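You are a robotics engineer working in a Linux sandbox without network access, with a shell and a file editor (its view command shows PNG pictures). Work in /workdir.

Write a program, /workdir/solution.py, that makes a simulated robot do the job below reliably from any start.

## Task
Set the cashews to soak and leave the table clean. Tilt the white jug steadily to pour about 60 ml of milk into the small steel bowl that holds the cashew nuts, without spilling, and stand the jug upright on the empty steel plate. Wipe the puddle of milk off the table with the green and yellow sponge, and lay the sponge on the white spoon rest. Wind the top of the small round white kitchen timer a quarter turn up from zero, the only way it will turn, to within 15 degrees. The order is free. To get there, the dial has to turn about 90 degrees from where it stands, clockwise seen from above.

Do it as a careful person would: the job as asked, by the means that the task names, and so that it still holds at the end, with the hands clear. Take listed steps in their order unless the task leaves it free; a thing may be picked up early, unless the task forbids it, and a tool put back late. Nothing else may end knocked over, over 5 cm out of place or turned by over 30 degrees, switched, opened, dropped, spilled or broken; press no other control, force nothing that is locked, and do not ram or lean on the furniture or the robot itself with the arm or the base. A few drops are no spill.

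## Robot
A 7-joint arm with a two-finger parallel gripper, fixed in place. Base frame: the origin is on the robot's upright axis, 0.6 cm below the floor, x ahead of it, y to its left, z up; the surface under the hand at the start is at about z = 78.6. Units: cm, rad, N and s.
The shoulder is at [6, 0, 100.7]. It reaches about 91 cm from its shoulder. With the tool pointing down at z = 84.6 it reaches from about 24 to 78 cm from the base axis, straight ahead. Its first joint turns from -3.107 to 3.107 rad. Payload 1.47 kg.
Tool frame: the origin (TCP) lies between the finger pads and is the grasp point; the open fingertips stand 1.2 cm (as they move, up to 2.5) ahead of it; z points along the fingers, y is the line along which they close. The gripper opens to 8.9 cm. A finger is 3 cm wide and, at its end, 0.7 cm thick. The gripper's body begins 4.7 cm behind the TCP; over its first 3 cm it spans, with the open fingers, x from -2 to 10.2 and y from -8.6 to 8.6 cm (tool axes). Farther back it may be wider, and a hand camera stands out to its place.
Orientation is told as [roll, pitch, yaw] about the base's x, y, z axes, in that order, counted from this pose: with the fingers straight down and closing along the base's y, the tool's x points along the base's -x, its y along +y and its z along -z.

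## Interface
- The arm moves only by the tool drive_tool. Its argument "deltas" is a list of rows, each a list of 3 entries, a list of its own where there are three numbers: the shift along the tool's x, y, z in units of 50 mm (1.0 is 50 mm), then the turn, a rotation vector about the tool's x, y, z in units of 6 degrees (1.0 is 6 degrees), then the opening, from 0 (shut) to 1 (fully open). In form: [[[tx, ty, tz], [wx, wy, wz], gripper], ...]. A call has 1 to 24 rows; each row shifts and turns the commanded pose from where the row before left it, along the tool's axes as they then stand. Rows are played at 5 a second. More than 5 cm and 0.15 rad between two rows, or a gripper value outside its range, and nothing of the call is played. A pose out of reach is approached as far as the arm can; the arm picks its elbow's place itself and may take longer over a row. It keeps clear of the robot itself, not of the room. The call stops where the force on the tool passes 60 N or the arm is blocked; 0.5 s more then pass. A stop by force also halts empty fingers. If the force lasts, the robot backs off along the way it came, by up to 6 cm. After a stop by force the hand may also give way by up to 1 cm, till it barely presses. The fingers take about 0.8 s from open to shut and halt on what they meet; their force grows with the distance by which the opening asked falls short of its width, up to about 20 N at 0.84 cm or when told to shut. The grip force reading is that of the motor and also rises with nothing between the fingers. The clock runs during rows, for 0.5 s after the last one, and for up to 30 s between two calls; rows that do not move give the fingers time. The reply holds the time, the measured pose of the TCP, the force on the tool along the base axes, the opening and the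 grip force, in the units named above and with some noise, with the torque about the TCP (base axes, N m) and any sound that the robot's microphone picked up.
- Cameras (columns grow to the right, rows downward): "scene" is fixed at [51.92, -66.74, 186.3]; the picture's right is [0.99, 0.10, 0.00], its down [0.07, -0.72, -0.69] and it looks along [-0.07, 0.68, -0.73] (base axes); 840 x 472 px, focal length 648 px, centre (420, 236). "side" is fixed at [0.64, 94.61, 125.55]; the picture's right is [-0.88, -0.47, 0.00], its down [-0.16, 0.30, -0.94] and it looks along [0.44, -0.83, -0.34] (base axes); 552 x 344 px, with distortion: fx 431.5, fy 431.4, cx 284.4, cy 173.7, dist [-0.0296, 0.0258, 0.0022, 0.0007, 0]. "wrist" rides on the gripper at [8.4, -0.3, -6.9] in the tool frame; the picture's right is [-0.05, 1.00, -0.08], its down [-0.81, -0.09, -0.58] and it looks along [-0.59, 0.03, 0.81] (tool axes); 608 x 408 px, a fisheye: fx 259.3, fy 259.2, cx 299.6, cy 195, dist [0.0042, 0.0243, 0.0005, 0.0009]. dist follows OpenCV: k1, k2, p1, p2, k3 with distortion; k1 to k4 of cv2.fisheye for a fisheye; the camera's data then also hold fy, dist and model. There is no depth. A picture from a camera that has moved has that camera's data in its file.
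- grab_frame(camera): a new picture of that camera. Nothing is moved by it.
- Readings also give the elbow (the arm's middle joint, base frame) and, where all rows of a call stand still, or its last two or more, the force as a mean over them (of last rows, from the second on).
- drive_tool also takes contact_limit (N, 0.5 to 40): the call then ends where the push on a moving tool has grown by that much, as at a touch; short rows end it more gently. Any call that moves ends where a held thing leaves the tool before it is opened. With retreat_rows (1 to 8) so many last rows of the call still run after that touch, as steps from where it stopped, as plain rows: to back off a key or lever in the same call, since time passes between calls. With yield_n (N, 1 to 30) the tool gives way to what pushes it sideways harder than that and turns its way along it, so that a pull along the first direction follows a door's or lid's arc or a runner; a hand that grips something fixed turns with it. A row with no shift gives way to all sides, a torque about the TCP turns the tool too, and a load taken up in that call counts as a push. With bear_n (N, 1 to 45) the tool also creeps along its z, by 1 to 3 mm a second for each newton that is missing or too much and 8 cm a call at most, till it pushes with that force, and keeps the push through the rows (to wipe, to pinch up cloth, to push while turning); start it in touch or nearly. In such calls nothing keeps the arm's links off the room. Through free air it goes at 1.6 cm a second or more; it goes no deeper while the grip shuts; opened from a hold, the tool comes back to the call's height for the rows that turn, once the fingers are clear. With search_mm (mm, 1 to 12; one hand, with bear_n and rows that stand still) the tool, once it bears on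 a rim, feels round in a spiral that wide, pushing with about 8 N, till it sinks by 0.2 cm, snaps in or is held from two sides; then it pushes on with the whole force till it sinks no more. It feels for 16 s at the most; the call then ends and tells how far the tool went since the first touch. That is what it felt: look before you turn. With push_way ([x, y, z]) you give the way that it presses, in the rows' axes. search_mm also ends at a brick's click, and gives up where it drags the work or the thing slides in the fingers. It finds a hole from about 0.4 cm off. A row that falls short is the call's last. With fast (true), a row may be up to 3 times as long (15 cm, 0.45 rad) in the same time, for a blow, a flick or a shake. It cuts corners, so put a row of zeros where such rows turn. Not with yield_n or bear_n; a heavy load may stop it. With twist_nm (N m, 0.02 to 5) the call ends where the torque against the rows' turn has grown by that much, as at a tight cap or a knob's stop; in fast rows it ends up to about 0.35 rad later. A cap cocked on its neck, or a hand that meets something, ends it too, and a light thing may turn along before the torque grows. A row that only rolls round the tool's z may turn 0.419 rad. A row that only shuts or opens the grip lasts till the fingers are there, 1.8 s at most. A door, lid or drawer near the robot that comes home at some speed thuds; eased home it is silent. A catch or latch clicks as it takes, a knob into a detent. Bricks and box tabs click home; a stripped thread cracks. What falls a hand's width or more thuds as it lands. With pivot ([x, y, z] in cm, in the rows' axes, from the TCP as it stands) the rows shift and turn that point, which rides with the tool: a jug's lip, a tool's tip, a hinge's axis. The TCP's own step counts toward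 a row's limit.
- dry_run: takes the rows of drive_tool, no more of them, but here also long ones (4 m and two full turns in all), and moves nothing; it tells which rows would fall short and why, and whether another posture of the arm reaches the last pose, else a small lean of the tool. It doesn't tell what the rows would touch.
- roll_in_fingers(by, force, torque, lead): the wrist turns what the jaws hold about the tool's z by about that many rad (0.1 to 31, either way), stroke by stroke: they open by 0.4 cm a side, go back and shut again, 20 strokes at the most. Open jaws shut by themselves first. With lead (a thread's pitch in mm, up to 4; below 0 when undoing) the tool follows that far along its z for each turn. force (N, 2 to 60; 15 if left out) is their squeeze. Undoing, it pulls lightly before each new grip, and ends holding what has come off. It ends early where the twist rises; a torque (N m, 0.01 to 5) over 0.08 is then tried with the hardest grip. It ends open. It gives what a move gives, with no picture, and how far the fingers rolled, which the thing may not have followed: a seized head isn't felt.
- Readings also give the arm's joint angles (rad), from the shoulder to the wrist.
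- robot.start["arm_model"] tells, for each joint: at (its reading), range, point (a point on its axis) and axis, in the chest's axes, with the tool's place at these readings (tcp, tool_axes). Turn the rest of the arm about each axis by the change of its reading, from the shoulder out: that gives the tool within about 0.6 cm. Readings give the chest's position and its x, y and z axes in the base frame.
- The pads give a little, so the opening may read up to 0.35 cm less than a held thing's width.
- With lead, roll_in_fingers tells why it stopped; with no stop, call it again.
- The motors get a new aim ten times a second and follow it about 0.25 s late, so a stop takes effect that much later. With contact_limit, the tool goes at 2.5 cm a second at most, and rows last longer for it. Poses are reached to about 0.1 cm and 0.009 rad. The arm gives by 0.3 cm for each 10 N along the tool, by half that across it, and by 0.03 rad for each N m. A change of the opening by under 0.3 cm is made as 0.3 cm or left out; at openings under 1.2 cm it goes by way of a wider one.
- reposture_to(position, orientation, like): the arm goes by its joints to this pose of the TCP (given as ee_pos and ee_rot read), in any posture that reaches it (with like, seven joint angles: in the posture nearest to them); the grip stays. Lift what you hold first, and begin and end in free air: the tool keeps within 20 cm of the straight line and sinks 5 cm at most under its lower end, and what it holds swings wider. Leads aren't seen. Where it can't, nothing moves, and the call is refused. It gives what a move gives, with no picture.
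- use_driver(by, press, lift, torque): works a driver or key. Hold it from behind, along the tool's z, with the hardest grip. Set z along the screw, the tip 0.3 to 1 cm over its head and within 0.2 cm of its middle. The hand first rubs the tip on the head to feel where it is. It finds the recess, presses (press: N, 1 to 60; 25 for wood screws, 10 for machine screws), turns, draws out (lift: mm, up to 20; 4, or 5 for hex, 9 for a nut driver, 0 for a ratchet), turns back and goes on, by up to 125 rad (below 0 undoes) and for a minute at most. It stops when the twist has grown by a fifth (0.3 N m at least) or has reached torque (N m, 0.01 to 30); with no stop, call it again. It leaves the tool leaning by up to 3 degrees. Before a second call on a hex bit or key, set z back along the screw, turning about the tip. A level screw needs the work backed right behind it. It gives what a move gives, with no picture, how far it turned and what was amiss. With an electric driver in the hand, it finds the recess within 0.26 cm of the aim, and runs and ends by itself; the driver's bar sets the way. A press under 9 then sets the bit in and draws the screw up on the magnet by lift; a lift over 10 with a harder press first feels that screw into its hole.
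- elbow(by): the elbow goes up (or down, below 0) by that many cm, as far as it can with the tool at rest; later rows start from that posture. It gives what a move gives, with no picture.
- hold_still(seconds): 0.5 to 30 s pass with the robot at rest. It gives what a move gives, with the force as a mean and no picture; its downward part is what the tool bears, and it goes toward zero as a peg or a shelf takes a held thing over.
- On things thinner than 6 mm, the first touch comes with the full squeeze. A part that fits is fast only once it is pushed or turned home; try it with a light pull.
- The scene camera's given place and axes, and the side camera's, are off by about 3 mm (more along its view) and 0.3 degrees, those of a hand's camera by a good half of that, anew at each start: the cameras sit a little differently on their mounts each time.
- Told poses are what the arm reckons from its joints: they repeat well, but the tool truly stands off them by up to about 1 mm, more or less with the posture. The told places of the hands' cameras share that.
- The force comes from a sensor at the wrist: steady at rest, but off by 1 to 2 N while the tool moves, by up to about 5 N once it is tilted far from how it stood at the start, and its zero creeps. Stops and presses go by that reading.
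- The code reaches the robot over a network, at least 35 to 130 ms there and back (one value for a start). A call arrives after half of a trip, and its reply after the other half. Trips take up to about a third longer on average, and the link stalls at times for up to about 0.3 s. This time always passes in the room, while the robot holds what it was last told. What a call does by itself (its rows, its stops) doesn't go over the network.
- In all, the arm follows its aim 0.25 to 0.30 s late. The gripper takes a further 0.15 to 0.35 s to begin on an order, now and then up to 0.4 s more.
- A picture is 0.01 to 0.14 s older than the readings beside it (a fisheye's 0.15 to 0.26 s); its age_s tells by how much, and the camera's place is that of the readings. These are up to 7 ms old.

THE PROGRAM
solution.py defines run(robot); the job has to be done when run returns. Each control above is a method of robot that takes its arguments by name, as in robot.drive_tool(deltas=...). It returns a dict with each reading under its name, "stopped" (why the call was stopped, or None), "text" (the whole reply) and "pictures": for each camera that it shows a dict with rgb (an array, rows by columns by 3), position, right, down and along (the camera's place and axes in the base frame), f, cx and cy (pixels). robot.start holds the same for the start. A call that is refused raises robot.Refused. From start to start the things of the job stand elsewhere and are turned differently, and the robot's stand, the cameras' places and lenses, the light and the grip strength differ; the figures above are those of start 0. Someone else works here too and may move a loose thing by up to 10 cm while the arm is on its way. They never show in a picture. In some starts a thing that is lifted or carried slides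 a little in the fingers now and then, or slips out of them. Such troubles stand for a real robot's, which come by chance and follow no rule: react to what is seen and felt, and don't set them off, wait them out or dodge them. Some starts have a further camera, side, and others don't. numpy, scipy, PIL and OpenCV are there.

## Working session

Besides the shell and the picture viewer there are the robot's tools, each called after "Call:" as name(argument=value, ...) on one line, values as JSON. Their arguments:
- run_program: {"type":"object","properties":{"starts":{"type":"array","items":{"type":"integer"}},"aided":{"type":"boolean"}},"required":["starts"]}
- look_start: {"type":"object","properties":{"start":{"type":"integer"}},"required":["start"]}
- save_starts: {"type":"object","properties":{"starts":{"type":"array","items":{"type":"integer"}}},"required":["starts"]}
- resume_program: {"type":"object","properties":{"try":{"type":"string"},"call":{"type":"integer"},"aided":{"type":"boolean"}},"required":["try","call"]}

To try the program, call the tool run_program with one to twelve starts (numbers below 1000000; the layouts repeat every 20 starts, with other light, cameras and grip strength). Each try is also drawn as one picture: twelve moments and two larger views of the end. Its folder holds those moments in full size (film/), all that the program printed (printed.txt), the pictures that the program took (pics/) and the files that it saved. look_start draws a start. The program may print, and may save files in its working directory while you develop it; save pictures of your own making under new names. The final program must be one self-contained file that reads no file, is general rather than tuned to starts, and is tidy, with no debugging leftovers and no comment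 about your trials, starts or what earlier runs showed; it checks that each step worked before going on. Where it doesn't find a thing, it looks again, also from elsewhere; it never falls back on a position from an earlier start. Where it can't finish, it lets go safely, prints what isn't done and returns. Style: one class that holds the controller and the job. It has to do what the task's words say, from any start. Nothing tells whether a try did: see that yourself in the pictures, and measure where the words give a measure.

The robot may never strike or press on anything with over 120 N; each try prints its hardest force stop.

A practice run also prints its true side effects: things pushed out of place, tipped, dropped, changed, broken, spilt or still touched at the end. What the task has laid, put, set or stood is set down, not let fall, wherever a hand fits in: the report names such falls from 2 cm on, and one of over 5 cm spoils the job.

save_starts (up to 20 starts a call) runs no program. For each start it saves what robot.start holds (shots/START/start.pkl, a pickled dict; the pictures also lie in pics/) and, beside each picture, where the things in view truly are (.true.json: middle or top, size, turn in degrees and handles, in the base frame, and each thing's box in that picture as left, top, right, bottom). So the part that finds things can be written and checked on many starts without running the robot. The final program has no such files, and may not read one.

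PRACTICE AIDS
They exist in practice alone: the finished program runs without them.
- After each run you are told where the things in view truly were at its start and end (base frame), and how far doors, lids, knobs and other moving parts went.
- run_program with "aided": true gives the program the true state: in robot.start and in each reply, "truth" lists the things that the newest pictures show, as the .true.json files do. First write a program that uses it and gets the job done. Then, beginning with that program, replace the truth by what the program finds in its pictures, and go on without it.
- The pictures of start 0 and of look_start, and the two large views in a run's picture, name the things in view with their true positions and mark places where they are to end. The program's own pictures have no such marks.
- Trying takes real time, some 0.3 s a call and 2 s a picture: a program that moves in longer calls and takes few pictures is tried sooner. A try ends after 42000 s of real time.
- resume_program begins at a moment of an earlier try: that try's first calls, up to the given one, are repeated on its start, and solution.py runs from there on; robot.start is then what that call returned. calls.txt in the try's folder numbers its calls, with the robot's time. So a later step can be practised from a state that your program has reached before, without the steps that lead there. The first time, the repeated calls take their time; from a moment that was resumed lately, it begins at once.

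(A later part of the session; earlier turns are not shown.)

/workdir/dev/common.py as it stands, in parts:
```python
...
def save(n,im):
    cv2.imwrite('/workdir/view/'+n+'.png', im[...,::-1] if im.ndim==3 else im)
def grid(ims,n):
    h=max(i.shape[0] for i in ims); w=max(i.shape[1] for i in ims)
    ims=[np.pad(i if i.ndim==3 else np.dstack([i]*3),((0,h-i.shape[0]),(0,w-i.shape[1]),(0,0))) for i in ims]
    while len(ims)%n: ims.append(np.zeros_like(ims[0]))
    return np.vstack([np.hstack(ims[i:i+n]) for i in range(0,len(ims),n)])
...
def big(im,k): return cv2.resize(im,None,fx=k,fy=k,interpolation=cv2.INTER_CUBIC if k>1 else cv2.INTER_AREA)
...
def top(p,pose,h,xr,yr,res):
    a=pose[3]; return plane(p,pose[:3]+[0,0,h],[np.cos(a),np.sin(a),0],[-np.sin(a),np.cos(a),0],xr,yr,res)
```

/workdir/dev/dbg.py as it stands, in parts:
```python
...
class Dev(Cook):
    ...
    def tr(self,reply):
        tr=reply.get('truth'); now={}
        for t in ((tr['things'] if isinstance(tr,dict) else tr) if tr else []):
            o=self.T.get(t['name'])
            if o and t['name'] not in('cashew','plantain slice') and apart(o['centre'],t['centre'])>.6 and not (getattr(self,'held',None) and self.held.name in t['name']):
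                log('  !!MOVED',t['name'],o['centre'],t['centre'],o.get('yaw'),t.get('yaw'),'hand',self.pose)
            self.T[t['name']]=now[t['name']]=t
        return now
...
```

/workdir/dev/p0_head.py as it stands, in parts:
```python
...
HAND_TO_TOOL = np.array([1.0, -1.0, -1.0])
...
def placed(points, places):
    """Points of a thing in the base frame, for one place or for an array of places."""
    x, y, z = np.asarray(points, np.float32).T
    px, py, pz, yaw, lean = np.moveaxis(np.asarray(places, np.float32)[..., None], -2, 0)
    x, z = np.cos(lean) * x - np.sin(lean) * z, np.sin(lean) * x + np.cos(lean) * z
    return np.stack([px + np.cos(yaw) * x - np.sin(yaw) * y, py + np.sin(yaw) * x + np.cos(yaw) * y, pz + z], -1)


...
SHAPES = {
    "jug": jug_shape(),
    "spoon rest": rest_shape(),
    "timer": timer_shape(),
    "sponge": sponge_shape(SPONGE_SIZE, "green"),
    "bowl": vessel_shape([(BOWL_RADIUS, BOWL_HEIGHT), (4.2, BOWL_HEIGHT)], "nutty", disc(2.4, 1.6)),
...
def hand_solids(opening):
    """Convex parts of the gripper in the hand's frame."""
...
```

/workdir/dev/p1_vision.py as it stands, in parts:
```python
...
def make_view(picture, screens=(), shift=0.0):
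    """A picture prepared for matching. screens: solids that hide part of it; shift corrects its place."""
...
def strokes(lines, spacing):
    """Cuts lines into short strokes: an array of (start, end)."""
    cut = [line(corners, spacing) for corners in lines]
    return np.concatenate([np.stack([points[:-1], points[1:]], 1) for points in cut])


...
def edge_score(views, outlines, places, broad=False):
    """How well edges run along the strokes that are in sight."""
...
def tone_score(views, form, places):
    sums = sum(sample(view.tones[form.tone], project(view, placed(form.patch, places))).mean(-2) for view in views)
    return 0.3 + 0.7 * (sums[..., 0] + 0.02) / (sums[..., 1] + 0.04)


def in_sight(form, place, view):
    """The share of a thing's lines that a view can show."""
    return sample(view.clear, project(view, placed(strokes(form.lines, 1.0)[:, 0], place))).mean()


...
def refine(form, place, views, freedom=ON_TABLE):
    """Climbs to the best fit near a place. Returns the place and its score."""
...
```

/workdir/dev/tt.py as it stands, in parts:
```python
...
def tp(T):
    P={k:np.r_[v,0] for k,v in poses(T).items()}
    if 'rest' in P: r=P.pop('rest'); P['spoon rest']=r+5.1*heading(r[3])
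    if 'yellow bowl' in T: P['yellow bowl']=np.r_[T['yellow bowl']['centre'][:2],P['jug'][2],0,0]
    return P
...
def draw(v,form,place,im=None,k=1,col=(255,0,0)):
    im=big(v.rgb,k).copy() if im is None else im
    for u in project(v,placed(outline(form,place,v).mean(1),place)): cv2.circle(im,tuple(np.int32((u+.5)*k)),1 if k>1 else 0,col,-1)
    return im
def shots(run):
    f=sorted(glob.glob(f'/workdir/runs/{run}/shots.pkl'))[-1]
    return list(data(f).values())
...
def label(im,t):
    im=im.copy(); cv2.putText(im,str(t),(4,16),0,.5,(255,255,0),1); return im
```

Call:
run_program(starts=[49,50,51,52,53,54], aided=true)

```text
start 49: the program ran to its end; ended at 300 s after 219 calls; force stops 0; side effects: none; picture: runs/013_start49/film.png
truly, at the start (base frame, cm): milk jug middle [38.1, -36.9, 82.4], turned 162.0 degrees; cashew bowl middle [45.6, -21.8, 79.5], turned 91.0 degrees; steel serving plate middle [67.1, -22.6, 78.6], turned -84.0 degrees; sponge middle [37.9, 3.1, 79.1]; spoon rest middle [66.4, -5.8, 78.9], turned -176.0 degrees; dial middle [38.0, 30.1, 82.2], turned to 0.0 degrees (shut 0.0, open 355.0); cashew middle [45.7, -23.9, 78.2], turned -69.0 degrees; cashew middle [46.0, -22.6, 78.4], turned -66.0 degrees; cashew middle [43.6, -21.9, 78.2], turned -157.0 degrees; cashew middle [45.6, -21.3, 78.2], turned 118.0 degrees; cashew middle [47.7, -21.7, 78.2], turned 22.0 degrees; cashew middle [45.5, -19.6, 78.2], turned 109.0 degrees; wooden spatula middle [69.4, -38.3, 78.0], turned 0.0 degrees
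truly, at the end (base frame, cm): milk jug middle [68.1, -23.1, 82.8], turned -21.0 degrees; cashew bowl middle [45.6, -21.8, 79.5], turned 91.0 degrees; steel serving plate middle [67.1, -22.6, 78.6], turned -84.0 degrees; sponge middle [65.1, -5.4, 80.6]; spoon rest middle [66.4, -5.8, 78.9], turned -176.0 degrees; dial middle [38.4, 30.6, 82.2], turned to 86.7 degrees (shut 0.0, open 355.0); kitchen timer middle [38.4, 30.6, 79.2], turned 80.0 degrees; power key middle [51.9, 36.3, 83.4], slid to -0.0 (shut 0.0, open 0.1); menu key middle [51.7, 38.9, 83.4], slid to -0.0 (shut 0.0, open 0.1); up key middle [51.5, 41.3, 83.4], slid to -0.0 (shut 0.0, open 0.1); down key middle [50.5, 52.7, 83.4], slid to -0.0 (shut 0.0, open 0.1); timer key middle [50.3, 55.0, 83.4], slid to -0.0 (shut 0.0, open 0.1); lock key middle [50.1, 57.5, 83.4], slid to -0.0 (shut 0.0, open 0.1); plantain slice middle [59.2, 14.4, 78.4]; plantain slice middle [61.2, 15.4, 79.5]; plantain slice middle [59.6, 11.5, 79.2]
truly, parts that move: dial turns from 0 (shut) to 355 (open) degrees: 0 at the start, 0 to 88.4 on the way, 86.7 at the end; down key slides from 0 (shut) to 1 (open) mm: -0 at the start, -0 to -0 on the way, -0 at the end; timer key slides from 0 (shut) to 1 (open) mm: -0 at the start, -0 to -0 on the way, -0 at the end; up key slides from 0 (shut) to 1 (open) mm: -0 at the start, -0 to -0 on the way, -0 at the end; menu key slides from 0 (shut) to 1 (open) mm: -0 at the start, -0 to -0 on the way, -0 at the end; power key slides from 0 (shut) to 1 (open) mm: -0 at the start, -0 to -0 on the way, -0 at the end; lock key slides from 0 (shut) to 1 (open) mm: -0 at the start, -0 to -0 on the way, -0 at the end
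soak_cashews: only 50 ml have been poured
poured 63 ml
wound the timer by 88 degrees
all done

start 50: the program ran to its end; ended at 451 s after 321 calls; force stops 0; side effects: none; picture: runs/013_start50/film.png
truly, at the start (base frame, cm): milk jug middle [60.5, -8.9, 83.4], turned -129.0 degrees; cashew bowl middle [48.8, 1.2, 80.5], turned -109.0 degrees; steel serving plate middle [75.7, 18.4, 79.6], turned -36.0 degrees; sponge middle [28.5, 24.4, 80.1]; spoon rest middle [66.9, 33.4, 79.9], turned -148.0 degrees; dial middle [15.6, 41.6, 83.2], turned to 0.0 degrees (shut 0.0, open 355.0); cashew middle [48.2, -0.9, 79.2], turned -91.0 degrees; cashew middle [48.7, 0.7, 79.2], turned -82.0 degrees; cashew middle [50.8, 0.6, 79.2], turned 3.0 degrees; cashew middle [46.9, 1.9, 79.2], turned -178.0 degrees; cashew middle [48.8, 2.1, 79.4], turned 95.0 degrees; cashew middle [49.5, 3.2, 79.2], turned 91.0 degrees
truly, at the end (base frame, cm): milk jug middle [73.4, 17.8, 83.8], turned 15.0 degrees; cashew bowl middle [48.9, 1.2, 80.5], turned -109.0 degrees; steel serving plate middle [75.7, 18.4, 79.6], turned -36.0 degrees; sponge middle [28.6, 24.4, 80.1]; spoon rest middle [66.9, 33.4, 79.9], turned -148.0 degrees; dial middle [15.7, 42.1, 83.2], turned to 89.2 degrees (shut 0.0, open 355.0); kitchen timer middle [15.7, 42.1, 80.2], turned -21.0 degrees; power key middle [30.7, 59.5, 84.4], slid to -0.0 (shut 0.0, open 0.1); menu key middle [29.0, 61.5, 84.4], slid to -0.0 (shut 0.0, open 0.1); up key middle [27.4, 63.4, 84.4], slid to -0.0 (shut 0.0, open 0.1); down key middle [20.1, 72.1, 84.4], slid to -0.0 (shut 0.0, open 0.1); plantain slice middle [49.3, 45.9, 79.4]; plantain slice middle [50.3, 47.9, 80.5]; plantain slice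 middle [51.3, 43.8, 80.2]; plantain slice middle [51.3, 40.7, 79.8]; plantain slice middle [50.6, 50.9, 79.6]
truly, parts that move: dial turns from 0 (shut) to 355 (open) degrees: 0 at the start, 0 to 90.9 on the way, 89.2 at the end; power key slides from 0 (shut) to 1 (open) mm: -0 at the start, -0 to -0 on the way, -0 at the end; menu key slides from 0 (shut) to 1 (open) mm: -0 at the start, -0 to -0 on the way, -0 at the end; up key slides from 0 (shut) to 1 (open) mm: -0 at the start, -0 to -0 on the way, -0 at the end; down key slides from 0 (shut) to 1 (open) mm: -0 at the start, -0 to -0 on the way, -0 at the end; timer key slides from 0 (shut) to 1 (open) mm: -0 at the start, -0 to -0 on the way, -0 at the end; lock key slides from 0 (shut) to 1 (open) mm: -0 at the start, -0 to -0 on the way, -0 at the end
poured 55 ml
lay_sponge: the spoon rest is no longer where it was
lay_sponge: the spoon rest is no longer where it was
lay_sponge: the spoon rest is no longer where it was
lay_sponge: the spoon rest is no longer where it was
lay_sponge: the spoon rest is no longer where it was
lay_sponge: the spoon rest is no longer where it was
wound the timer by 92 degrees
not done: laying the sponge on the spoon rest

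start 51: the program ran to its end; ended at 270 s after 186 calls; force stops 0; side effects: none; picture: runs/013_start51/film.png
truly, at the start (base frame, cm): milk jug middle [32.4, -41.8, 82.7], turned 39.0 degrees; cashew bowl middle [41.0, -27.0, 79.7], turned 180.0 degrees; steel serving plate middle [63.5, -28.1, 78.9], turned -83.0 degrees; sponge middle [48.5, 12.5, 79.3]; spoon rest middle [63.3, -10.6, 79.1], turned 166.0 degrees; dial middle [38.4, 33.1, 82.5], turned to 0.0 degrees (shut 0.0, open 355.0); plantain slice middle [58.3, 4.6, 79.0]; plantain slice middle [60.3, 6.8, 79.4]; plantain slice middle [62.0, 3.4, 78.7]; plantain slice middle [60.2, 9.8, 78.6]; plantain slice middle [62.3, 10.6, 79.8]; yellow bowl middle [63.9, 7.0, 80.3], turned -92.0 degrees; plantain slice middle [64.8, 1.0, 78.9]; plantain slice middle [63.8, 6.8, 78.7]; plantain slice middle [66.8, 3.4, 79.7]; plantain slice middle [66.2, 9.6, 79.2]
truly, at the end (base frame, cm): milk jug middle [64.7, -28.8, 83.1], turned -26.0 degrees; cashew bowl middle [41.0, -27.0, 79.7], turned 180.0 degrees; steel serving plate middle [63.5, -28.1, 78.9], turned -83.0 degrees; sponge middle [61.9, -9.9, 80.9]; spoon rest middle [63.3, -10.6, 79.1], turned 166.0 degrees; dial middle [38.9, 33.5, 82.5], turned to 89.4 degrees (shut 0.0, open 355.0); kitchen timer middle [38.9, 33.5, 79.4], turned -113.0 degrees; power key middle [55.5, 32.4, 83.6], slid to -0.0 (shut 0.0, open 0.1); menu key middle [55.5, 35.0, 83.6], slid to -0.0 (shut 0.0, open 0.1); up key middle [55.6, 37.4, 83.6], slid to -0.0 (shut 0.0, open 0.1); down key middle [55.9, 48.8, 83.6], slid to -0.0 (shut 0.0, open 0.1); timer key middle [55.9, 51.1, 83.6], slid to -0.0 (shut 0.0, open 0.1); lock key middle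 [56.0, 53.6, 83.6], slid to -0.0 (shut 0.0, open 0.1); plantain slice middle [60.2, 9.8, 78.6]; plantain slice middle [62.3, 10.6, 79.8]; induction cooker middle [71.3, 43.1, 80.7], turned -92.0 degrees
truly, parts that move: dial turns from 0 (shut) to 355 (open) degrees: 0 at the start, 0 to 90.9 on the way, 89.4 at the end; up key slides from 0 (shut) to 1 (open) mm: -0 at the start, -0 to -0 on the way, -0 at the end; menu key slides from 0 (shut) to 1 (open) mm: -0 at the start, -0 to -0 on the way, -0 at the end; power key slides from 0 (shut) to 1 (open) mm: -0 at the start, -0 to -0 on the way, -0 at the end; down key slides from 0 (shut) to 1 (open) mm: -0 at the start, -0 to -0 on the way, -0 at the end; timer key slides from 0 (shut) to 1 (open) mm: -0 at the start, -0 to -0 on the way, -0 at the end; lock key slides from 0 (shut) to 1 (open) mm: -0 at the start, -0 to -0 on the way, -0 at the end
poured 53 ml
lay_sponge: the spoon rest is no longer where it was
wound the timer by 89 degrees
all done

start 52: the program ran to its end; ended at 273 s after 202 calls; force stops 0; side effects: cashew bowl was pushed out of place; serving plate was pushed out of place; picture: runs/013_start52/film.png
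truly, at the start (base frame, cm): milk jug middle [46.6, -6.6, 82.9], turned -75.0 degrees; cashew bowl middle [56.1, 3.5, 80.0], turned -59.0 degrees; steel serving plate middle [69.1, 14.6, 79.1], turned -61.0 degrees; sponge middle [30.7, 27.4, 79.5]; spoon rest middle [61.4, 31.0, 79.3], turned -147.0 degrees; dial middle [20.0, 44.7, 82.7], turned to 0.0 degrees (shut 0.0, open 355.0); cashew middle [54.3, 2.4, 78.7], turned -128.0 degrees; cashew middle [57.3, 1.7, 78.7], turned -42.0 degrees; cashew middle [56.4, 3.1, 78.7], turned -33.0 degrees; cashew middle [55.4, 4.0, 78.8], turned 144.0 degrees; cashew middle [55.0, 5.3, 78.7], turned 141.0 degrees; cashew middle [57.8, 4.6, 78.7], turned 53.0 degrees
truly, at the end (base frame, cm): milk jug middle [73.4, 19.9, 83.3], turned 16.0 degrees; cashew bowl middle [72.1, 5.5, 80.0], turned -124.0 degrees; steel serving plate middle [75.1, 20.4, 79.1], turned -57.0 degrees; sponge middle [60.0, 30.7, 81.1]; spoon rest middle [61.4, 31.0, 79.3], turned -147.0 degrees; dial middle [20.1, 45.2, 82.7], turned to 88.3 degrees (shut 0.0, open 355.0); power key middle [24.9, 56.8, 83.8], slid to -0.0 (shut 0.0, open 0.1); kitchen timer middle [20.1, 45.2, 79.6], turned 94.0 degrees; menu key middle [23.2, 58.8, 83.8], slid to -0.0 (shut 0.0, open 0.1); up key middle [21.7, 60.6, 83.8], slid to -0.0 (shut 0.0, open 0.1); down key middle [14.4, 69.4, 83.8], slid to -0.0 (shut 0.0, open 0.1); timer key middle [12.9, 71.1, 83.8], slid to -0.0 (shut 0.0, open 0.1); plantain slice middle [44.5, 45.0, 80.0]; plantain slice middle [43.4, 43.0, 78.8]; plantain slice middle [44.8, 48.0, 79.1]; plantain slice middle [45.5, 40.9, 79.7]
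truly, parts that move: dial turns from 0 (shut) to 355 (open) degrees: 0 at the start, 0 to 89.7 on the way, 88.3 at the end; power key slides from 0 (shut) to 1 (open) mm: -0 at the start, -0 to -0 on the way, -0 at the end; menu key slides from 0 (shut) to 1 (open) mm: -0 at the start, -0 to -0 on the way, -0 at the end; up key slides from 0 (shut) to 1 (open) mm: -0 at the start, -0 to -0 on the way, -0 at the end; down key slides from 0 (shut) to 1 (open) mm: -0 at the start, -0 to -0 on the way, -0 at the end; timer key slides from 0 (shut) to 1 (open) mm: -0 at the start, -0 to -0 on the way, -0 at the end; lock key slides from 0 (shut) to 1 (open) mm: -0 at the start, -0 to -0 on the way, -0 at the end
soak_cashews: the bowl is not to be seen
wipe_puddle: 'bowl'
wound the timer by 89 degrees
not done: pouring the milk, wiping up the puddle

start 53: the program ran to its end; ended at 481 s after 326 calls; force stops 0; side effects: none; picture: runs/013_start53/film.png
truly, at the start (base frame, cm): milk jug middle [47.9, -1.8, 83.2], turned 146.0 degrees; cashew bowl middle [59.3, 5.5, 80.3], turned -97.0 degrees; steel serving plate middle [68.2, 22.4, 79.4], turned -55.0 degrees; sponge middle [38.5, 36.0, 79.9]; spoon rest middle [60.3, 37.5, 79.7], turned -151.0 degrees; dial middle [26.9, 44.3, 83.0], turned to 0.0 degrees (shut 0.0, open 355.0); power key middle [23.4, 61.4, 84.2], slid to -0.0 (shut 0.0, open 0.1); menu key middle [21.7, 63.3, 84.2], slid to -0.0 (shut 0.0, open 0.1); kitchen timer middle [26.9, 44.3, 80.0], turned 59.0 degrees; up key middle [20.0, 65.1, 84.2], slid to -0.0 (shut 0.0, open 0.1); down key middle [12.3, 73.5, 84.2], slid to -0.0 (shut 0.0, open 0.1); plantain slice middle [43.6, 50.7, 80.3]; plantain slice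 middle [42.7, 48.6, 79.2]; timer key middle [10.7, 75.1, 84.2], slid to -0.0 (shut 0.0, open 0.1); plantain slice middle [44.8, 46.6, 80.0]; plantain slice middle [43.8, 53.7, 79.4]
truly, at the end (base frame, cm): milk jug middle [69.4, 22.8, 83.6], turned 20.0 degrees; cashew bowl middle [59.3, 5.5, 80.3], turned -97.0 degrees; steel serving plate middle [68.2, 22.4, 79.4], turned -55.0 degrees; sponge middle [38.5, 36.0, 79.9]; spoon rest middle [60.3, 37.5, 79.7], turned -151.0 degrees; dial middle [27.1, 44.9, 83.0], turned to 89.5 degrees (shut 0.0, open 355.0); kitchen timer middle [27.1, 44.9, 80.0], turned 56.0 degrees; power key middle [23.4, 61.4, 84.2], slid to -0.0 (shut 0.0, open 0.1); plantain slice middle [42.7, 48.7, 79.2]; plantain slice middle [43.6, 50.7, 80.3]; plantain slice middle [44.9, 46.6, 80.0]; plantain slice middle [45.0, 43.6, 79.6]; plantain slice middle [43.8, 53.7, 79.4]; yellow bowl middle [47.3, 49.2, 80.8], turned -47.0 degrees; plantain slice middle [47.3, 49.0, 79.2]; plantain slice middle [47.1, 52.7, 79.8]
truly, parts that move: dial turns from 0 (shut) to 355 (open) degrees: 0 at the start, 0 to 90.9 on the way, 89.5 at the end; power key slides from 0 (shut) to 1 (open) mm: -0 at the start, -0 to -0 on the way, -0 at the end; menu key slides from 0 (shut) to 1 (open) mm: -0 at the start, -0 to -0 on the way, -0 at the end; up key slides from 0 (shut) to 1 (open) mm: -0 at the start, -0 to -0 on the way, -0 at the end; down key slides from 0 (shut) to 1 (open) mm: -0 at the start, -0 to -0 on the way, -0 at the end; timer key slides from 0 (shut) to 1 (open) mm: -0 at the start, -0 to -0 on the way, -0 at the end
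poured 54 ml
lay_sponge: the spoon rest is no longer where it was
lay_sponge: the spoon rest is no longer where it was
lay_sponge: the spoon rest is no longer where it was
lay_sponge: the spoon rest is no longer where it was
lay_sponge: the spoon rest is no longer where it was
lay_sponge: the spoon rest is no longer where it was
wound the timer by 91 degrees
not done: laying the sponge on the spoon rest

start 54: the program ran to its end; ended at 264 s after 187 calls; force stops 0; side effects: none; picture: runs/013_start54/film.png
truly, at the start (base frame, cm): milk jug middle [57.5, -10.4, 82.7], turned 138.0 degrees; cashew bowl middle [54.1, 3.4, 79.8], turned 140.0 degrees; steel serving plate middle [68.5, 15.7, 78.9], turned -41.0 degrees; sponge middle [28.4, 23.1, 79.3]; spoon rest middle [59.8, 29.8, 79.1], turned -152.0 degrees; dial middle [8.4, 38.4, 82.5], turned to 0.0 degrees (shut 0.0, open 355.0); power key middle [25.1, 58.3, 83.6], slid to -0.0 (shut 0.0, open 0.1); plantain slice middle [45.4, 39.1, 79.1]; plantain slice middle [45.5, 42.2, 79.5]; plantain slice middle [43.5, 44.3, 78.6]; plantain slice middle [44.5, 46.3, 79.8]; menu key middle [23.4, 60.3, 83.6], slid to -0.0 (shut 0.0, open 0.1); kitchen timer middle [8.4, 38.4, 79.4], turned -28.0 degrees; yellow bowl middle [48.1, 44.6, 80.3], turned -51.0 degrees; plantain slice middle [44.9, 49.3, 78.9]; plantain slice middle [49.0, 40.7, 78.7]
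truly, at the end (base frame, cm): milk jug middle [69.7, 16.0, 83.1], turned 15.0 degrees; cashew bowl middle [54.1, 3.4, 79.8], turned 140.0 degrees; steel serving plate middle [68.5, 15.7, 78.9], turned -41.0 degrees; sponge middle [58.6, 28.2, 80.9]; spoon rest middle [60.0, 29.4, 79.1], turned -152.0 degrees; dial middle [8.5, 39.0, 82.5], turned to 90.8 degrees (shut 0.0, open 355.0); kitchen timer middle [8.5, 39.0, 79.4], turned -28.0 degrees; power key middle [25.1, 58.3, 83.6], slid to -0.0 (shut 0.0, open 0.1); menu key middle [23.4, 60.3, 83.6], slid to -0.0 (shut 0.0, open 0.1); up key middle [21.9, 62.2, 83.6], slid to -0.0 (shut 0.0, open 0.1); down key middle [14.7, 71.0, 83.6], slid to -0.0 (shut 0.0, open 0.1); plantain slice middle [43.5, 44.3, 78.6]; plantain slice middle [44.5, 46.3, 79.8]; plantain slice middle [45.5, 42.2, 79.5]; plantain slice middle [45.4, 39.1, 79.1]; plantain slice middle [44.9, 49.3, 78.9]
truly, parts that move: dial turns from 0 (shut) to 355 (open) degrees: 0 at the start, 0 to 92.6 on the way, 90.8 at the end; power key slides from 0 (shut) to 1 (open) mm: -0 at the start, -0 to -0 on the way, -0 at the end; menu key slides from 0 (shut) to 1 (open) mm: -0 at the start, -0 to -0 on the way, -0 at the end; up key slides from 0 (shut) to 1 (open) mm: -0 at the start, -0 to -0 on the way, -0 at the end; down key slides from 0 (shut) to 1 (open) mm: -0 at the start, -0 to -0 on the way, -0 at the end; timer key slides from 0 (shut) to 1 (open) mm: -0 at the start, -0 to -0 on the way, -0 at the end; lock key slides from 0 (shut) to 1 (open) mm: -0 at the start, -0 to -0 on the way, -0 at the end
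poured 52 ml
lay_sponge: the spoon rest is no longer where it was
wound the timer by 92 degrees
all done
```

```bash
cd /workdir/runs; cut -c1-200 013_start52/log.txt | head -50; grep -h -e '!!' -e limit -e ' off' 013_start{49,50,51,53,54}/log.txt | grep -v 'spoon rest is no' | cut -c1-170 | head -40
```

```text
18.0 #4 seek_puddle -> 
18.0 #4 first_look ->  [] False 77.64
34.6 #5 track jug -> 0.23 [46.08, -4.8, 77.64, 4.96] 0.58 w
40.3 #6 track jug -> 0.26 [46.24, -4.68, 77.64, 4.97] 0.66 w
44.1 #8 align_scene_camera ->  milk 212.27 table 77.88 [77.9, 80.3] [1.18, 0.1, 0.0]
52.9 #9 take_hold jug ->  [-0.0, -0.0, -6.1, -0.0, -0.0] op 7.23 27.3 true [-0.04, -0.02, -6.08] 0 lean -0.11
  !!MOVED cashew bowl [56.1, 3.5, 80.0] [72.1, 5.5, 80.0] -59.0 -124.0 hand [64.97, 11.02, 89.7, -1.15, 0.01]
  !!MOVED steel serving plate [69.1, 14.6, 79.1] [75.1, 20.4, 79.1] -61.0 -57.0 hand [64.97, 11.02, 89.7, -1.15, 0.01]
60.2 #10 track bowl ->  [56.2, 3.68, 77.88, 0.0] 0.02 w
61.6 #11 track bowl ->  [56.2, 3.68, 77.88, 0.0] 0.01 S
  off [0.61, -0.05, 1.56, 0.0, 0.01] [-0.14, -0.09, 0.02, 2.4, 0.01, 0.81, 1.18] {} [-0.7, -1.1, 21.5]
69.5 #12 check_hold -> True [-0.76, 0.0, -9.22, 0.14, 0.0] op 6.11 27.8 true [-0.76, 0.25, -9.08] 0 lean 0.11
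  off [-0.62, 0.04, -1.29, -0.0, -0.0] [-0.15, -0.07, 0.01, 2.42, -0.0, 0.81, 1.32] {} [0.0, 0.3, 2.3]
74.5 #12 touch_down 3.2 2.5 ->  9.1 [0.0, -0.1, -2.7] 6.11 27.5
82.4 #13 track bowl ->  [56.2, 3.68, 77.88, 0.0] 0.03 w
84.9 #14 track bowl ->  [56.2, 3.68, 77.88, 0.0] 0.03 w
123.0 bring_jug_over_bowl 0.99 !!BUG Traceback (most recent call last):
  File "solution.py", line 877, in carry_to
    self.close_in(name, pose_for, self.carry)
    ~~~~~~~~~~~~~^^^^^^^^^^^^^^^^^^^^^^^^^^^^
  File "solution.py", line 865, in close_in
    raise RuntimeError(f"the {name} is no longer where it was")
RuntimeError: the bowl is no longer where it was

During handling of the above exception, another exception occurred:

Traceback (most recent call last):
  File "solution.py", line 1285, in g
    try: r=f(self,*a,**k)
           ~^^^^^^^^^^^^^
  File "solution.py", line 985, in bring_jug_over_bowl
    self.carry_to("bowl", lambda bowl: self.beside(bowl, self.pouring_side(tilt), BOWL_HEIGHT + 1.7))
    ~~~~~~~~~~~~~^^^^^^^^^^^^^^^^^^^^^^^^^^^^^^^^^^^^^^^^^^^^^^^^^^^^^^^^^^^^^^^^^^^^^^^^^^^^^^^^^^^^
  File "solution.py", line 880, in carry_to
    self.find(name)
    ~~~~~~~~~^^^^^^
  File "solution.py", line 851, in find
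    raise LookupError(f"the {name} is not to be seen")
LookupError: the bowl is not to be seen

123.0 pour_milk !!BUG Traceback (most recent call last):
  File "solution.py", line 877, in carry_to
    self.close_in(name, pose_for, self.carry)
    ~~~~~~~~~~~~~^^^^^^^^^^^^^^^^^^^^^^^^^^^^
  File "solution.py", line 865, in close_in
    raise RuntimeError(f"the {name} is no longer where it was")
RuntimeError: the bowl is no longer where it was

During handling of the above exception, another exception occurred:

98.6 soak_cashews !!RAISED only 50 ml have been poured
  !!MOVED dial [38.0, 30.1, 82.2] [38.4, 30.6, 82.2] None None hand [38.39, 30.55, 83.4, -1.55, -0.01]
  !!MOVED kitchen timer [38.0, 30.1, 79.2] [38.4, 30.6, 79.2] 84.0 80.0 hand [38.39, 30.55, 83.4, -1.55, -0.01]
  off [-0.26, -0.33, -1.24, -0.01, 0.01] [0.69, 0.08, 0.06, 2.3, 0.0, 0.78, 2.31] {} [0.1, 0.0, -0.1]
  off [-0.11, -0.35, -1.16, 0.0, -0.01] [1.25, 0.02, 0.09, 2.34, 0.01, 0.78, -0.7] {} [0.0, 0.1, 0.5]
  off [-0.4, -0.37, -1.35, 0.0, -0.01] [0.65, 0.15, 0.15, 2.22, -0.02, 0.78, -0.46] {} [-0.1, 0.0, -0.4]
  off [-0.24, -0.44, -1.2, 0.0, 0.01] [1.29, 0.21, -0.16, 2.12, 0.04, 0.82, 2.28] {} [0.2, -0.1, 0.1]
  !!MOVED dial [8.4, 38.4, 82.5] [8.5, 39.0, 82.5] None None hand [8.5, 38.94, 83.59, 1.99, 0.02]
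  !!MOVED kitchen timer [8.4, 38.4, 79.4] [8.5, 39.0, 79.4] -28.0 -28.0 hand [8.5, 38.94, 83.59, 1.99, 0.02]
  off [-0.06, -0.53, -1.1, 0.0, -0.02] [1.43, -0.11, 0.08, 2.51, 0.02, 0.74, -0.5] {} [0.0, 0.6, -0.3]
```

View /workdir/runs/013_start52/film.png

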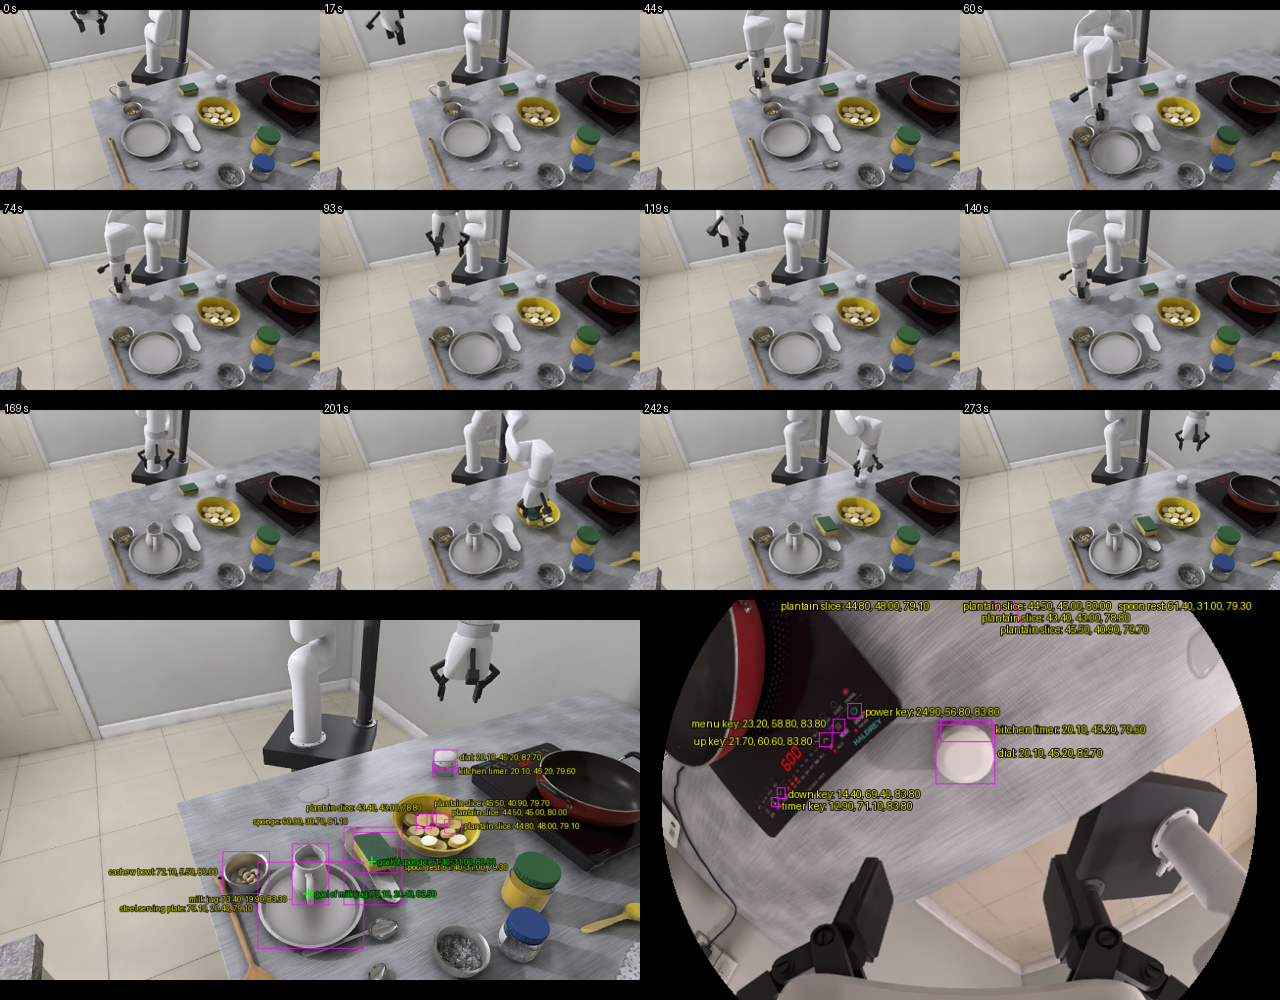

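```bash
cd /workdir; sed -n 28,42p runs/013_start52/calls.txt | tr '\n' ';'
cat > /tmp/a.py <<'E'
import sys; sys.path.insert(0,'/workdir/dev')
from tt import *
ims=[]
for s in (49,50,51,53,54,52):
    S=shots(f'013_start{s}')
    p=[p for p in S if 'lay_sponge' in p['by'] and 'carry_to' in p['by']][0]
    t,R=p['tool']; F=R*HAND_TO_TOOL
    v=make_view(p,[x@F.T+t for x in hand_solids(p['opening'])+[placed(SHAPES['sponge'].solids[0],p['held']['place'])]],F@p['shift'])
    f=SHAPES['spoon rest']; r,sc=refine(f,p['places']['spoon rest'],[v])
    print(s,round(sc,2),round(float(tone_score([v],f,r)),2),round(in_sight(f,r,v),2))
    ims.append(label(draw(v,f,r),s))
save('a',big(grid(ims,3),.75))
E
python /tmp/a.py
```

```text
28 45.2 s drive_tool;29 48.2 s drive_tool;30 49.4 s hold_still;31 49.5 s grab_frame;32 51.2 s drive_tool;33 52.9 s drive_tool;34 55.1 s drive_tool;35 59.1 s drive_tool;36 60.2 s hold_still;37 60.4 s grab_frame;38 61.6 s hold_still;39 61.7 s grab_frame;40 65.9 s drive_tool;41 67.3 s drive_tool;42 68.3 s drive_tool;49 0.45 0.99 0.85
50 0.43 0.99 0.83
51 0.45 0.99 0.83
53 0.43 0.99 0.85
54 0.43 0.99 0.84
52 0.46 0.99 0.92
```

View /workdir/view/a.png

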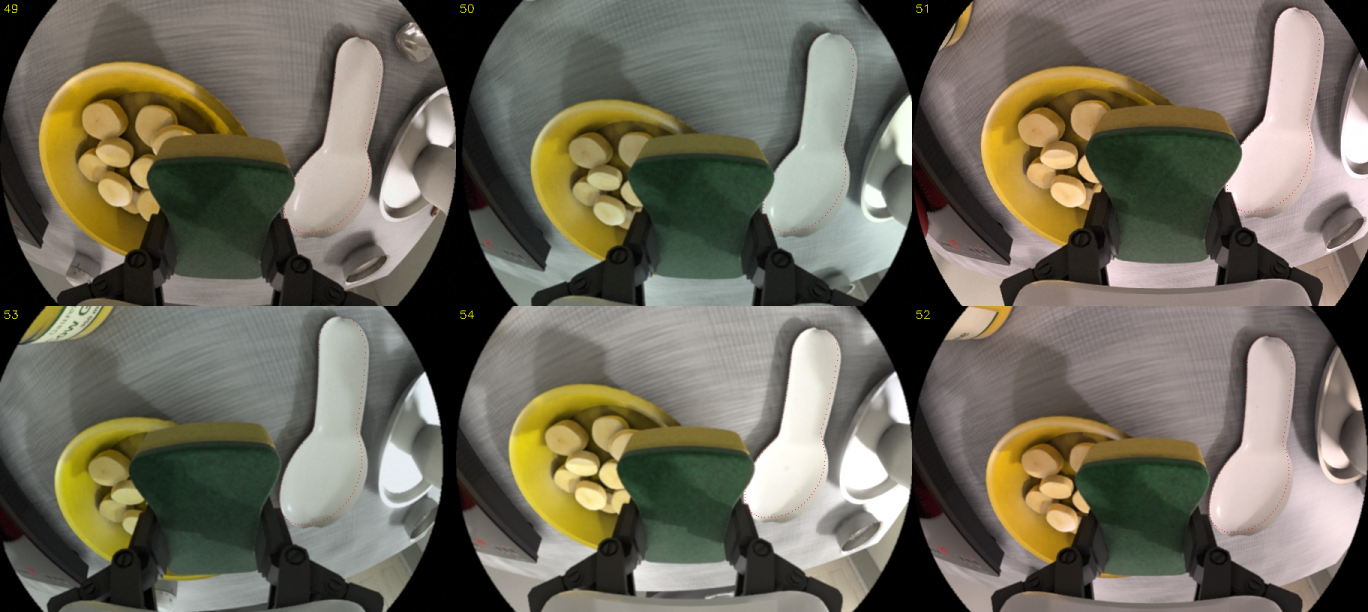

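```bash
cd /workdir; cat > solution.py <<'E'
import numpy as np
def run(robot):
    r=robot.start
    def show(r):
        print(r['clock'],r['ee_pos'],r['opening'],r['grip_force'],r['contact_force'],r.get('stopped'))
    show(r)
    o=robot.grab_frame(camera='wrist'); tr=o['truth']; tr=tr['things'] if isinstance(tr,dict) else tr
    print([t['centre'] for t in tr if t['name']=='milk jug'])
    for i in range(3): show(robot.drive_tool(deltas=[[[0,0,-.1],[0,0,0],5/8.9]]*2))
E
```

```text
(no output)
```

Call:
resume_program(try="013_start52", call=34, aided=true)

```text
start 52: the program ran to its end; ended at 58 s after 4 calls; force stops 0; side effects: milk jug is still touched; picture: runs/014_start52/film.png
truly, at the start (base frame, cm): milk jug middle [46.6, -6.6, 82.9], turned -75.0 degrees; cashew bowl middle [56.1, 3.5, 80.0], turned -59.0 degrees; steel serving plate middle [69.1, 14.6, 79.1], turned -61.0 degrees; sponge middle [30.7, 27.4, 79.5]; spoon rest middle [61.4, 31.0, 79.3], turned -147.0 degrees; dial middle [20.0, 44.7, 82.7], turned to 0.0 degrees (shut 0.0, open 355.0); cashew middle [54.3, 2.4, 78.7], turned -128.0 degrees; cashew middle [57.3, 1.7, 78.7], turned -42.0 degrees; cashew middle [56.4, 3.1, 78.7], turned -33.0 degrees; cashew middle [55.4, 4.0, 78.8], turned 144.0 degrees; cashew middle [55.0, 5.3, 78.7], turned 141.0 degrees; cashew middle [57.8, 4.6, 78.7], turned 53.0 degrees
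truly, at the end (base frame, cm): milk jug middle [46.6, -5.9, 86.3], turned -72.0 degrees; cashew bowl middle [56.1, 3.5, 80.0], turned -59.0 degrees; steel serving plate middle [69.1, 14.6, 79.1], turned -61.0 degrees; sponge middle [30.7, 27.4, 79.5]; spoon rest middle [61.4, 31.0, 79.3], turned -147.0 degrees; dial middle [20.0, 44.7, 82.7], turned to 0.0 degrees (shut 0.0, open 355.0); cashew middle [54.3, 2.4, 78.7], turned -128.0 degrees; cashew middle [55.4, 4.0, 78.8], turned 144.0 degrees; cashew middle [57.3, 1.7, 78.7], turned -42.0 degrees; cashew middle [56.4, 3.1, 78.7], turned -33.0 degrees; cashew middle [55.0, 5.3, 78.7], turned 141.0 degrees; cashew middle [57.8, 4.6, 78.7], turned 53.0 degrees; wooden spatula middle [84.7, 9.1, 78.5], turned 41.0 degrees; plantain slice middle [45.4, 37.8, 79.3]
truly, parts that move: dial turns from 0 (shut) to 355 (open) degrees: 0 at the start, 0 to 0 on the way, 0 at the end
55.1 [46.29, -4.88, 89.38] 6.21 27.6 [0.0, -0.2, -4.0] None
[[46.6, -5.9, 83.2]]
56.3 [46.3, -4.86, 90.5] 6.21 27.8 [0.3, 0.1, -4.2] None
57.3 [46.35, -4.86, 91.55] 6.21 27.2 [0.0, 0.0, -4.4] None
58.4 [46.31, -4.85, 92.51] 6.21 28.5 [0.2, 0.1, -4.2] None
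```

```bash
cd /workdir/dev; cat > /tmp/a.py <<'E'
import sys; sys.path.insert(0,'/workdir/dev')
from tt import *
sets=[]
for s in (49,50,51,53,54):
    S=shots(f'013_start{s}'); V=[]
    side=[p for p in S if 'lay_sponge' in p['by'] and 'carry_to' in p['by'] and p.get('model')=='fisheye']
    use=[side[0]]+[p for p in side if p['by'][-2]=='find'][:1]+[p for p in S if p['by'][-2]=='lay_sponge'][:0]+[S[1],S[3]]
    T=S[-1]['truth']; P=tp(side[0]['truth'])['spoon rest']
    for p in use:
        t,R=p['tool']; F=R*HAND_TO_TOOL
        V.append(make_view(p,[x@F.T+t for x in hand_solids(p['opening'])+([placed(SHAPES['sponge'].solids[0],p['held']['place'])] if p['held'] else [])],F@S[-1]['shift']))
    sets.append([V,P])
half = np.array([(5.8, 0), (5.6, 1.7), (4.7, 3.05), (3.3, 4.1), (1.7, 4.65), (0, 4.78), (-1.9, 4.6),
                     (-3.8, 3.9), (-5.2, 3.0), (-6.1, 2.38), (-13.8, 2.33), (-15.0, 1.75), (-15.7, 0.7)])
def edge(h): return np.vstack([h,h[::-1]*(1,-1,1)])
def sc(h,broad): 
    m=strokes([edge(h)],.4); return np.mean([edge_score([v],[m],P,broad) for V,P in sets for v in V if in_sight(SHAPES['spoon rest'],P,v)>.6])
for z in (1.3,1.6,1.9,2.2,2.5,2.8): print(z,round(sc(np.insert(half,2,z,1),True),3),end='; ')
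h=np.insert(half,2,max((1.3,1.6,1.9,2.2,2.5,2.8),key=lambda z:sc(np.insert(half,2,z,1),True)),1)
for step,broad in ((.2,True),(.1,True),(.1,False),(.05,False)):
    for it in range(3):
        best=sc(h,broad)
        for i in range(len(h)):
            for k in range(3):
                if i==0 and k==1: continue
                for d in (-step,step):
                    g=h.copy(); g[i,k]+=d; q=sc(g,broad)
                    if q>best+3e-4: best,h=q,g
        f=SimpleNamespace(**{**vars(SHAPES['spoon rest']),'lines':[edge(h)]})
        if not broad:
            for s in sets: s[1]=refine(f,s[1],s[0])[0]
print(h.round(2).tolist(),best)
print([[round(refine(f,P,[v])[1],2) for v in V] for V,P in sets])
E
python /tmp/a.py
```

```text
Traceback (most recent call last):
  File "/tmp/a.py", line 7, in <module>
    use=[side[0]]+[p for p in side if p['by'][-2]=='find'][:1]+[p for p in S if p['by'][-2]=='lay_sponge'][:0]+[S[1],S[3]]
                                                                                ~~~~~~~^^^^
IndexError: list index out of range
```

```bash
cd /workdir/dev; sed -i "s/+\[p for p in S if p\['by'\]\[-2\]=='lay_sponge'\]\[:0\]//" /tmp/a.py; python /tmp/a.py
```

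```text
1.3 0.735; 1.6 0.731; 1.9 0.691; 2.2 0.623; 2.5 0.53; 2.8 0.428; [[5.75, 0.0, 1.0], [5.4, 1.8, 1.3], [4.7, 3.25, 1.3], [3.5, 4.1, 1.2], [2.3, 4.7, 1.2], [0.0, 4.88, 1.3], [-2.25, 4.6, 2.05], [-4.0, 3.95, 1.8], [-5.55, 3.0, 1.35], [-6.2, 2.58, 1.5], [-14.1, 2.53, 1.35], [-15.1, 1.95, 1.3], [-15.8, 1.0, 1.1]] 0.7483728
[[0.77, 0.69, 0.94], [0.73, 0.75, 0.8, 0.62], [0.72, 0.8, 0.93, 0.95], [0.7, 0.76, 0.87, 0.63], [0.73, 0.78, 0.8, 0.65]]
```

```bash
cd /workdir/dev; cat >> tt.py <<'E'
def vh(p,shift=None):
    t,R=p['tool']; F=R*HAND_TO_TOOL
    return make_view(p,[x@F.T+t for x in hand_solids(p['opening'])+([placed(s,p['held']['place']) for s in SHAPES[p['held']['name']].solids] if p['held'] else [])],F@(p['shift'] if shift is None else shift))
E
cat > /tmp/b.py <<'E'
import sys; sys.path.insert(0,'/workdir/dev')
from tt import *
cols=[]
for s in (49,50,51,53,54):
    S=shots(f'013_start{s}')
    W=[p for p in S if 'view_of_puddle' in p['by']]; c=np.r_[W[0]['puddle'].mean(0),W[0]['pose'][3]]
    ims=[label(top(p,c,0,(-8,8),(-8,8),.06),f"{s} {p['now'].get('puddle',{}).get('centre')}") for p in W]
    p=[p for p in S if 'find_puddle' in p['by']][0]
    ims.append(top(p,np.r_[p['places']['bowl'][:3],p['pose'][3]-np.pi/2],0,(-12,20),(-16,16),.12))
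    cols.append(grid(ims,1))
save('a',grid(cols,5))
E
python /tmp/b.py
```

```text
(no output)
```

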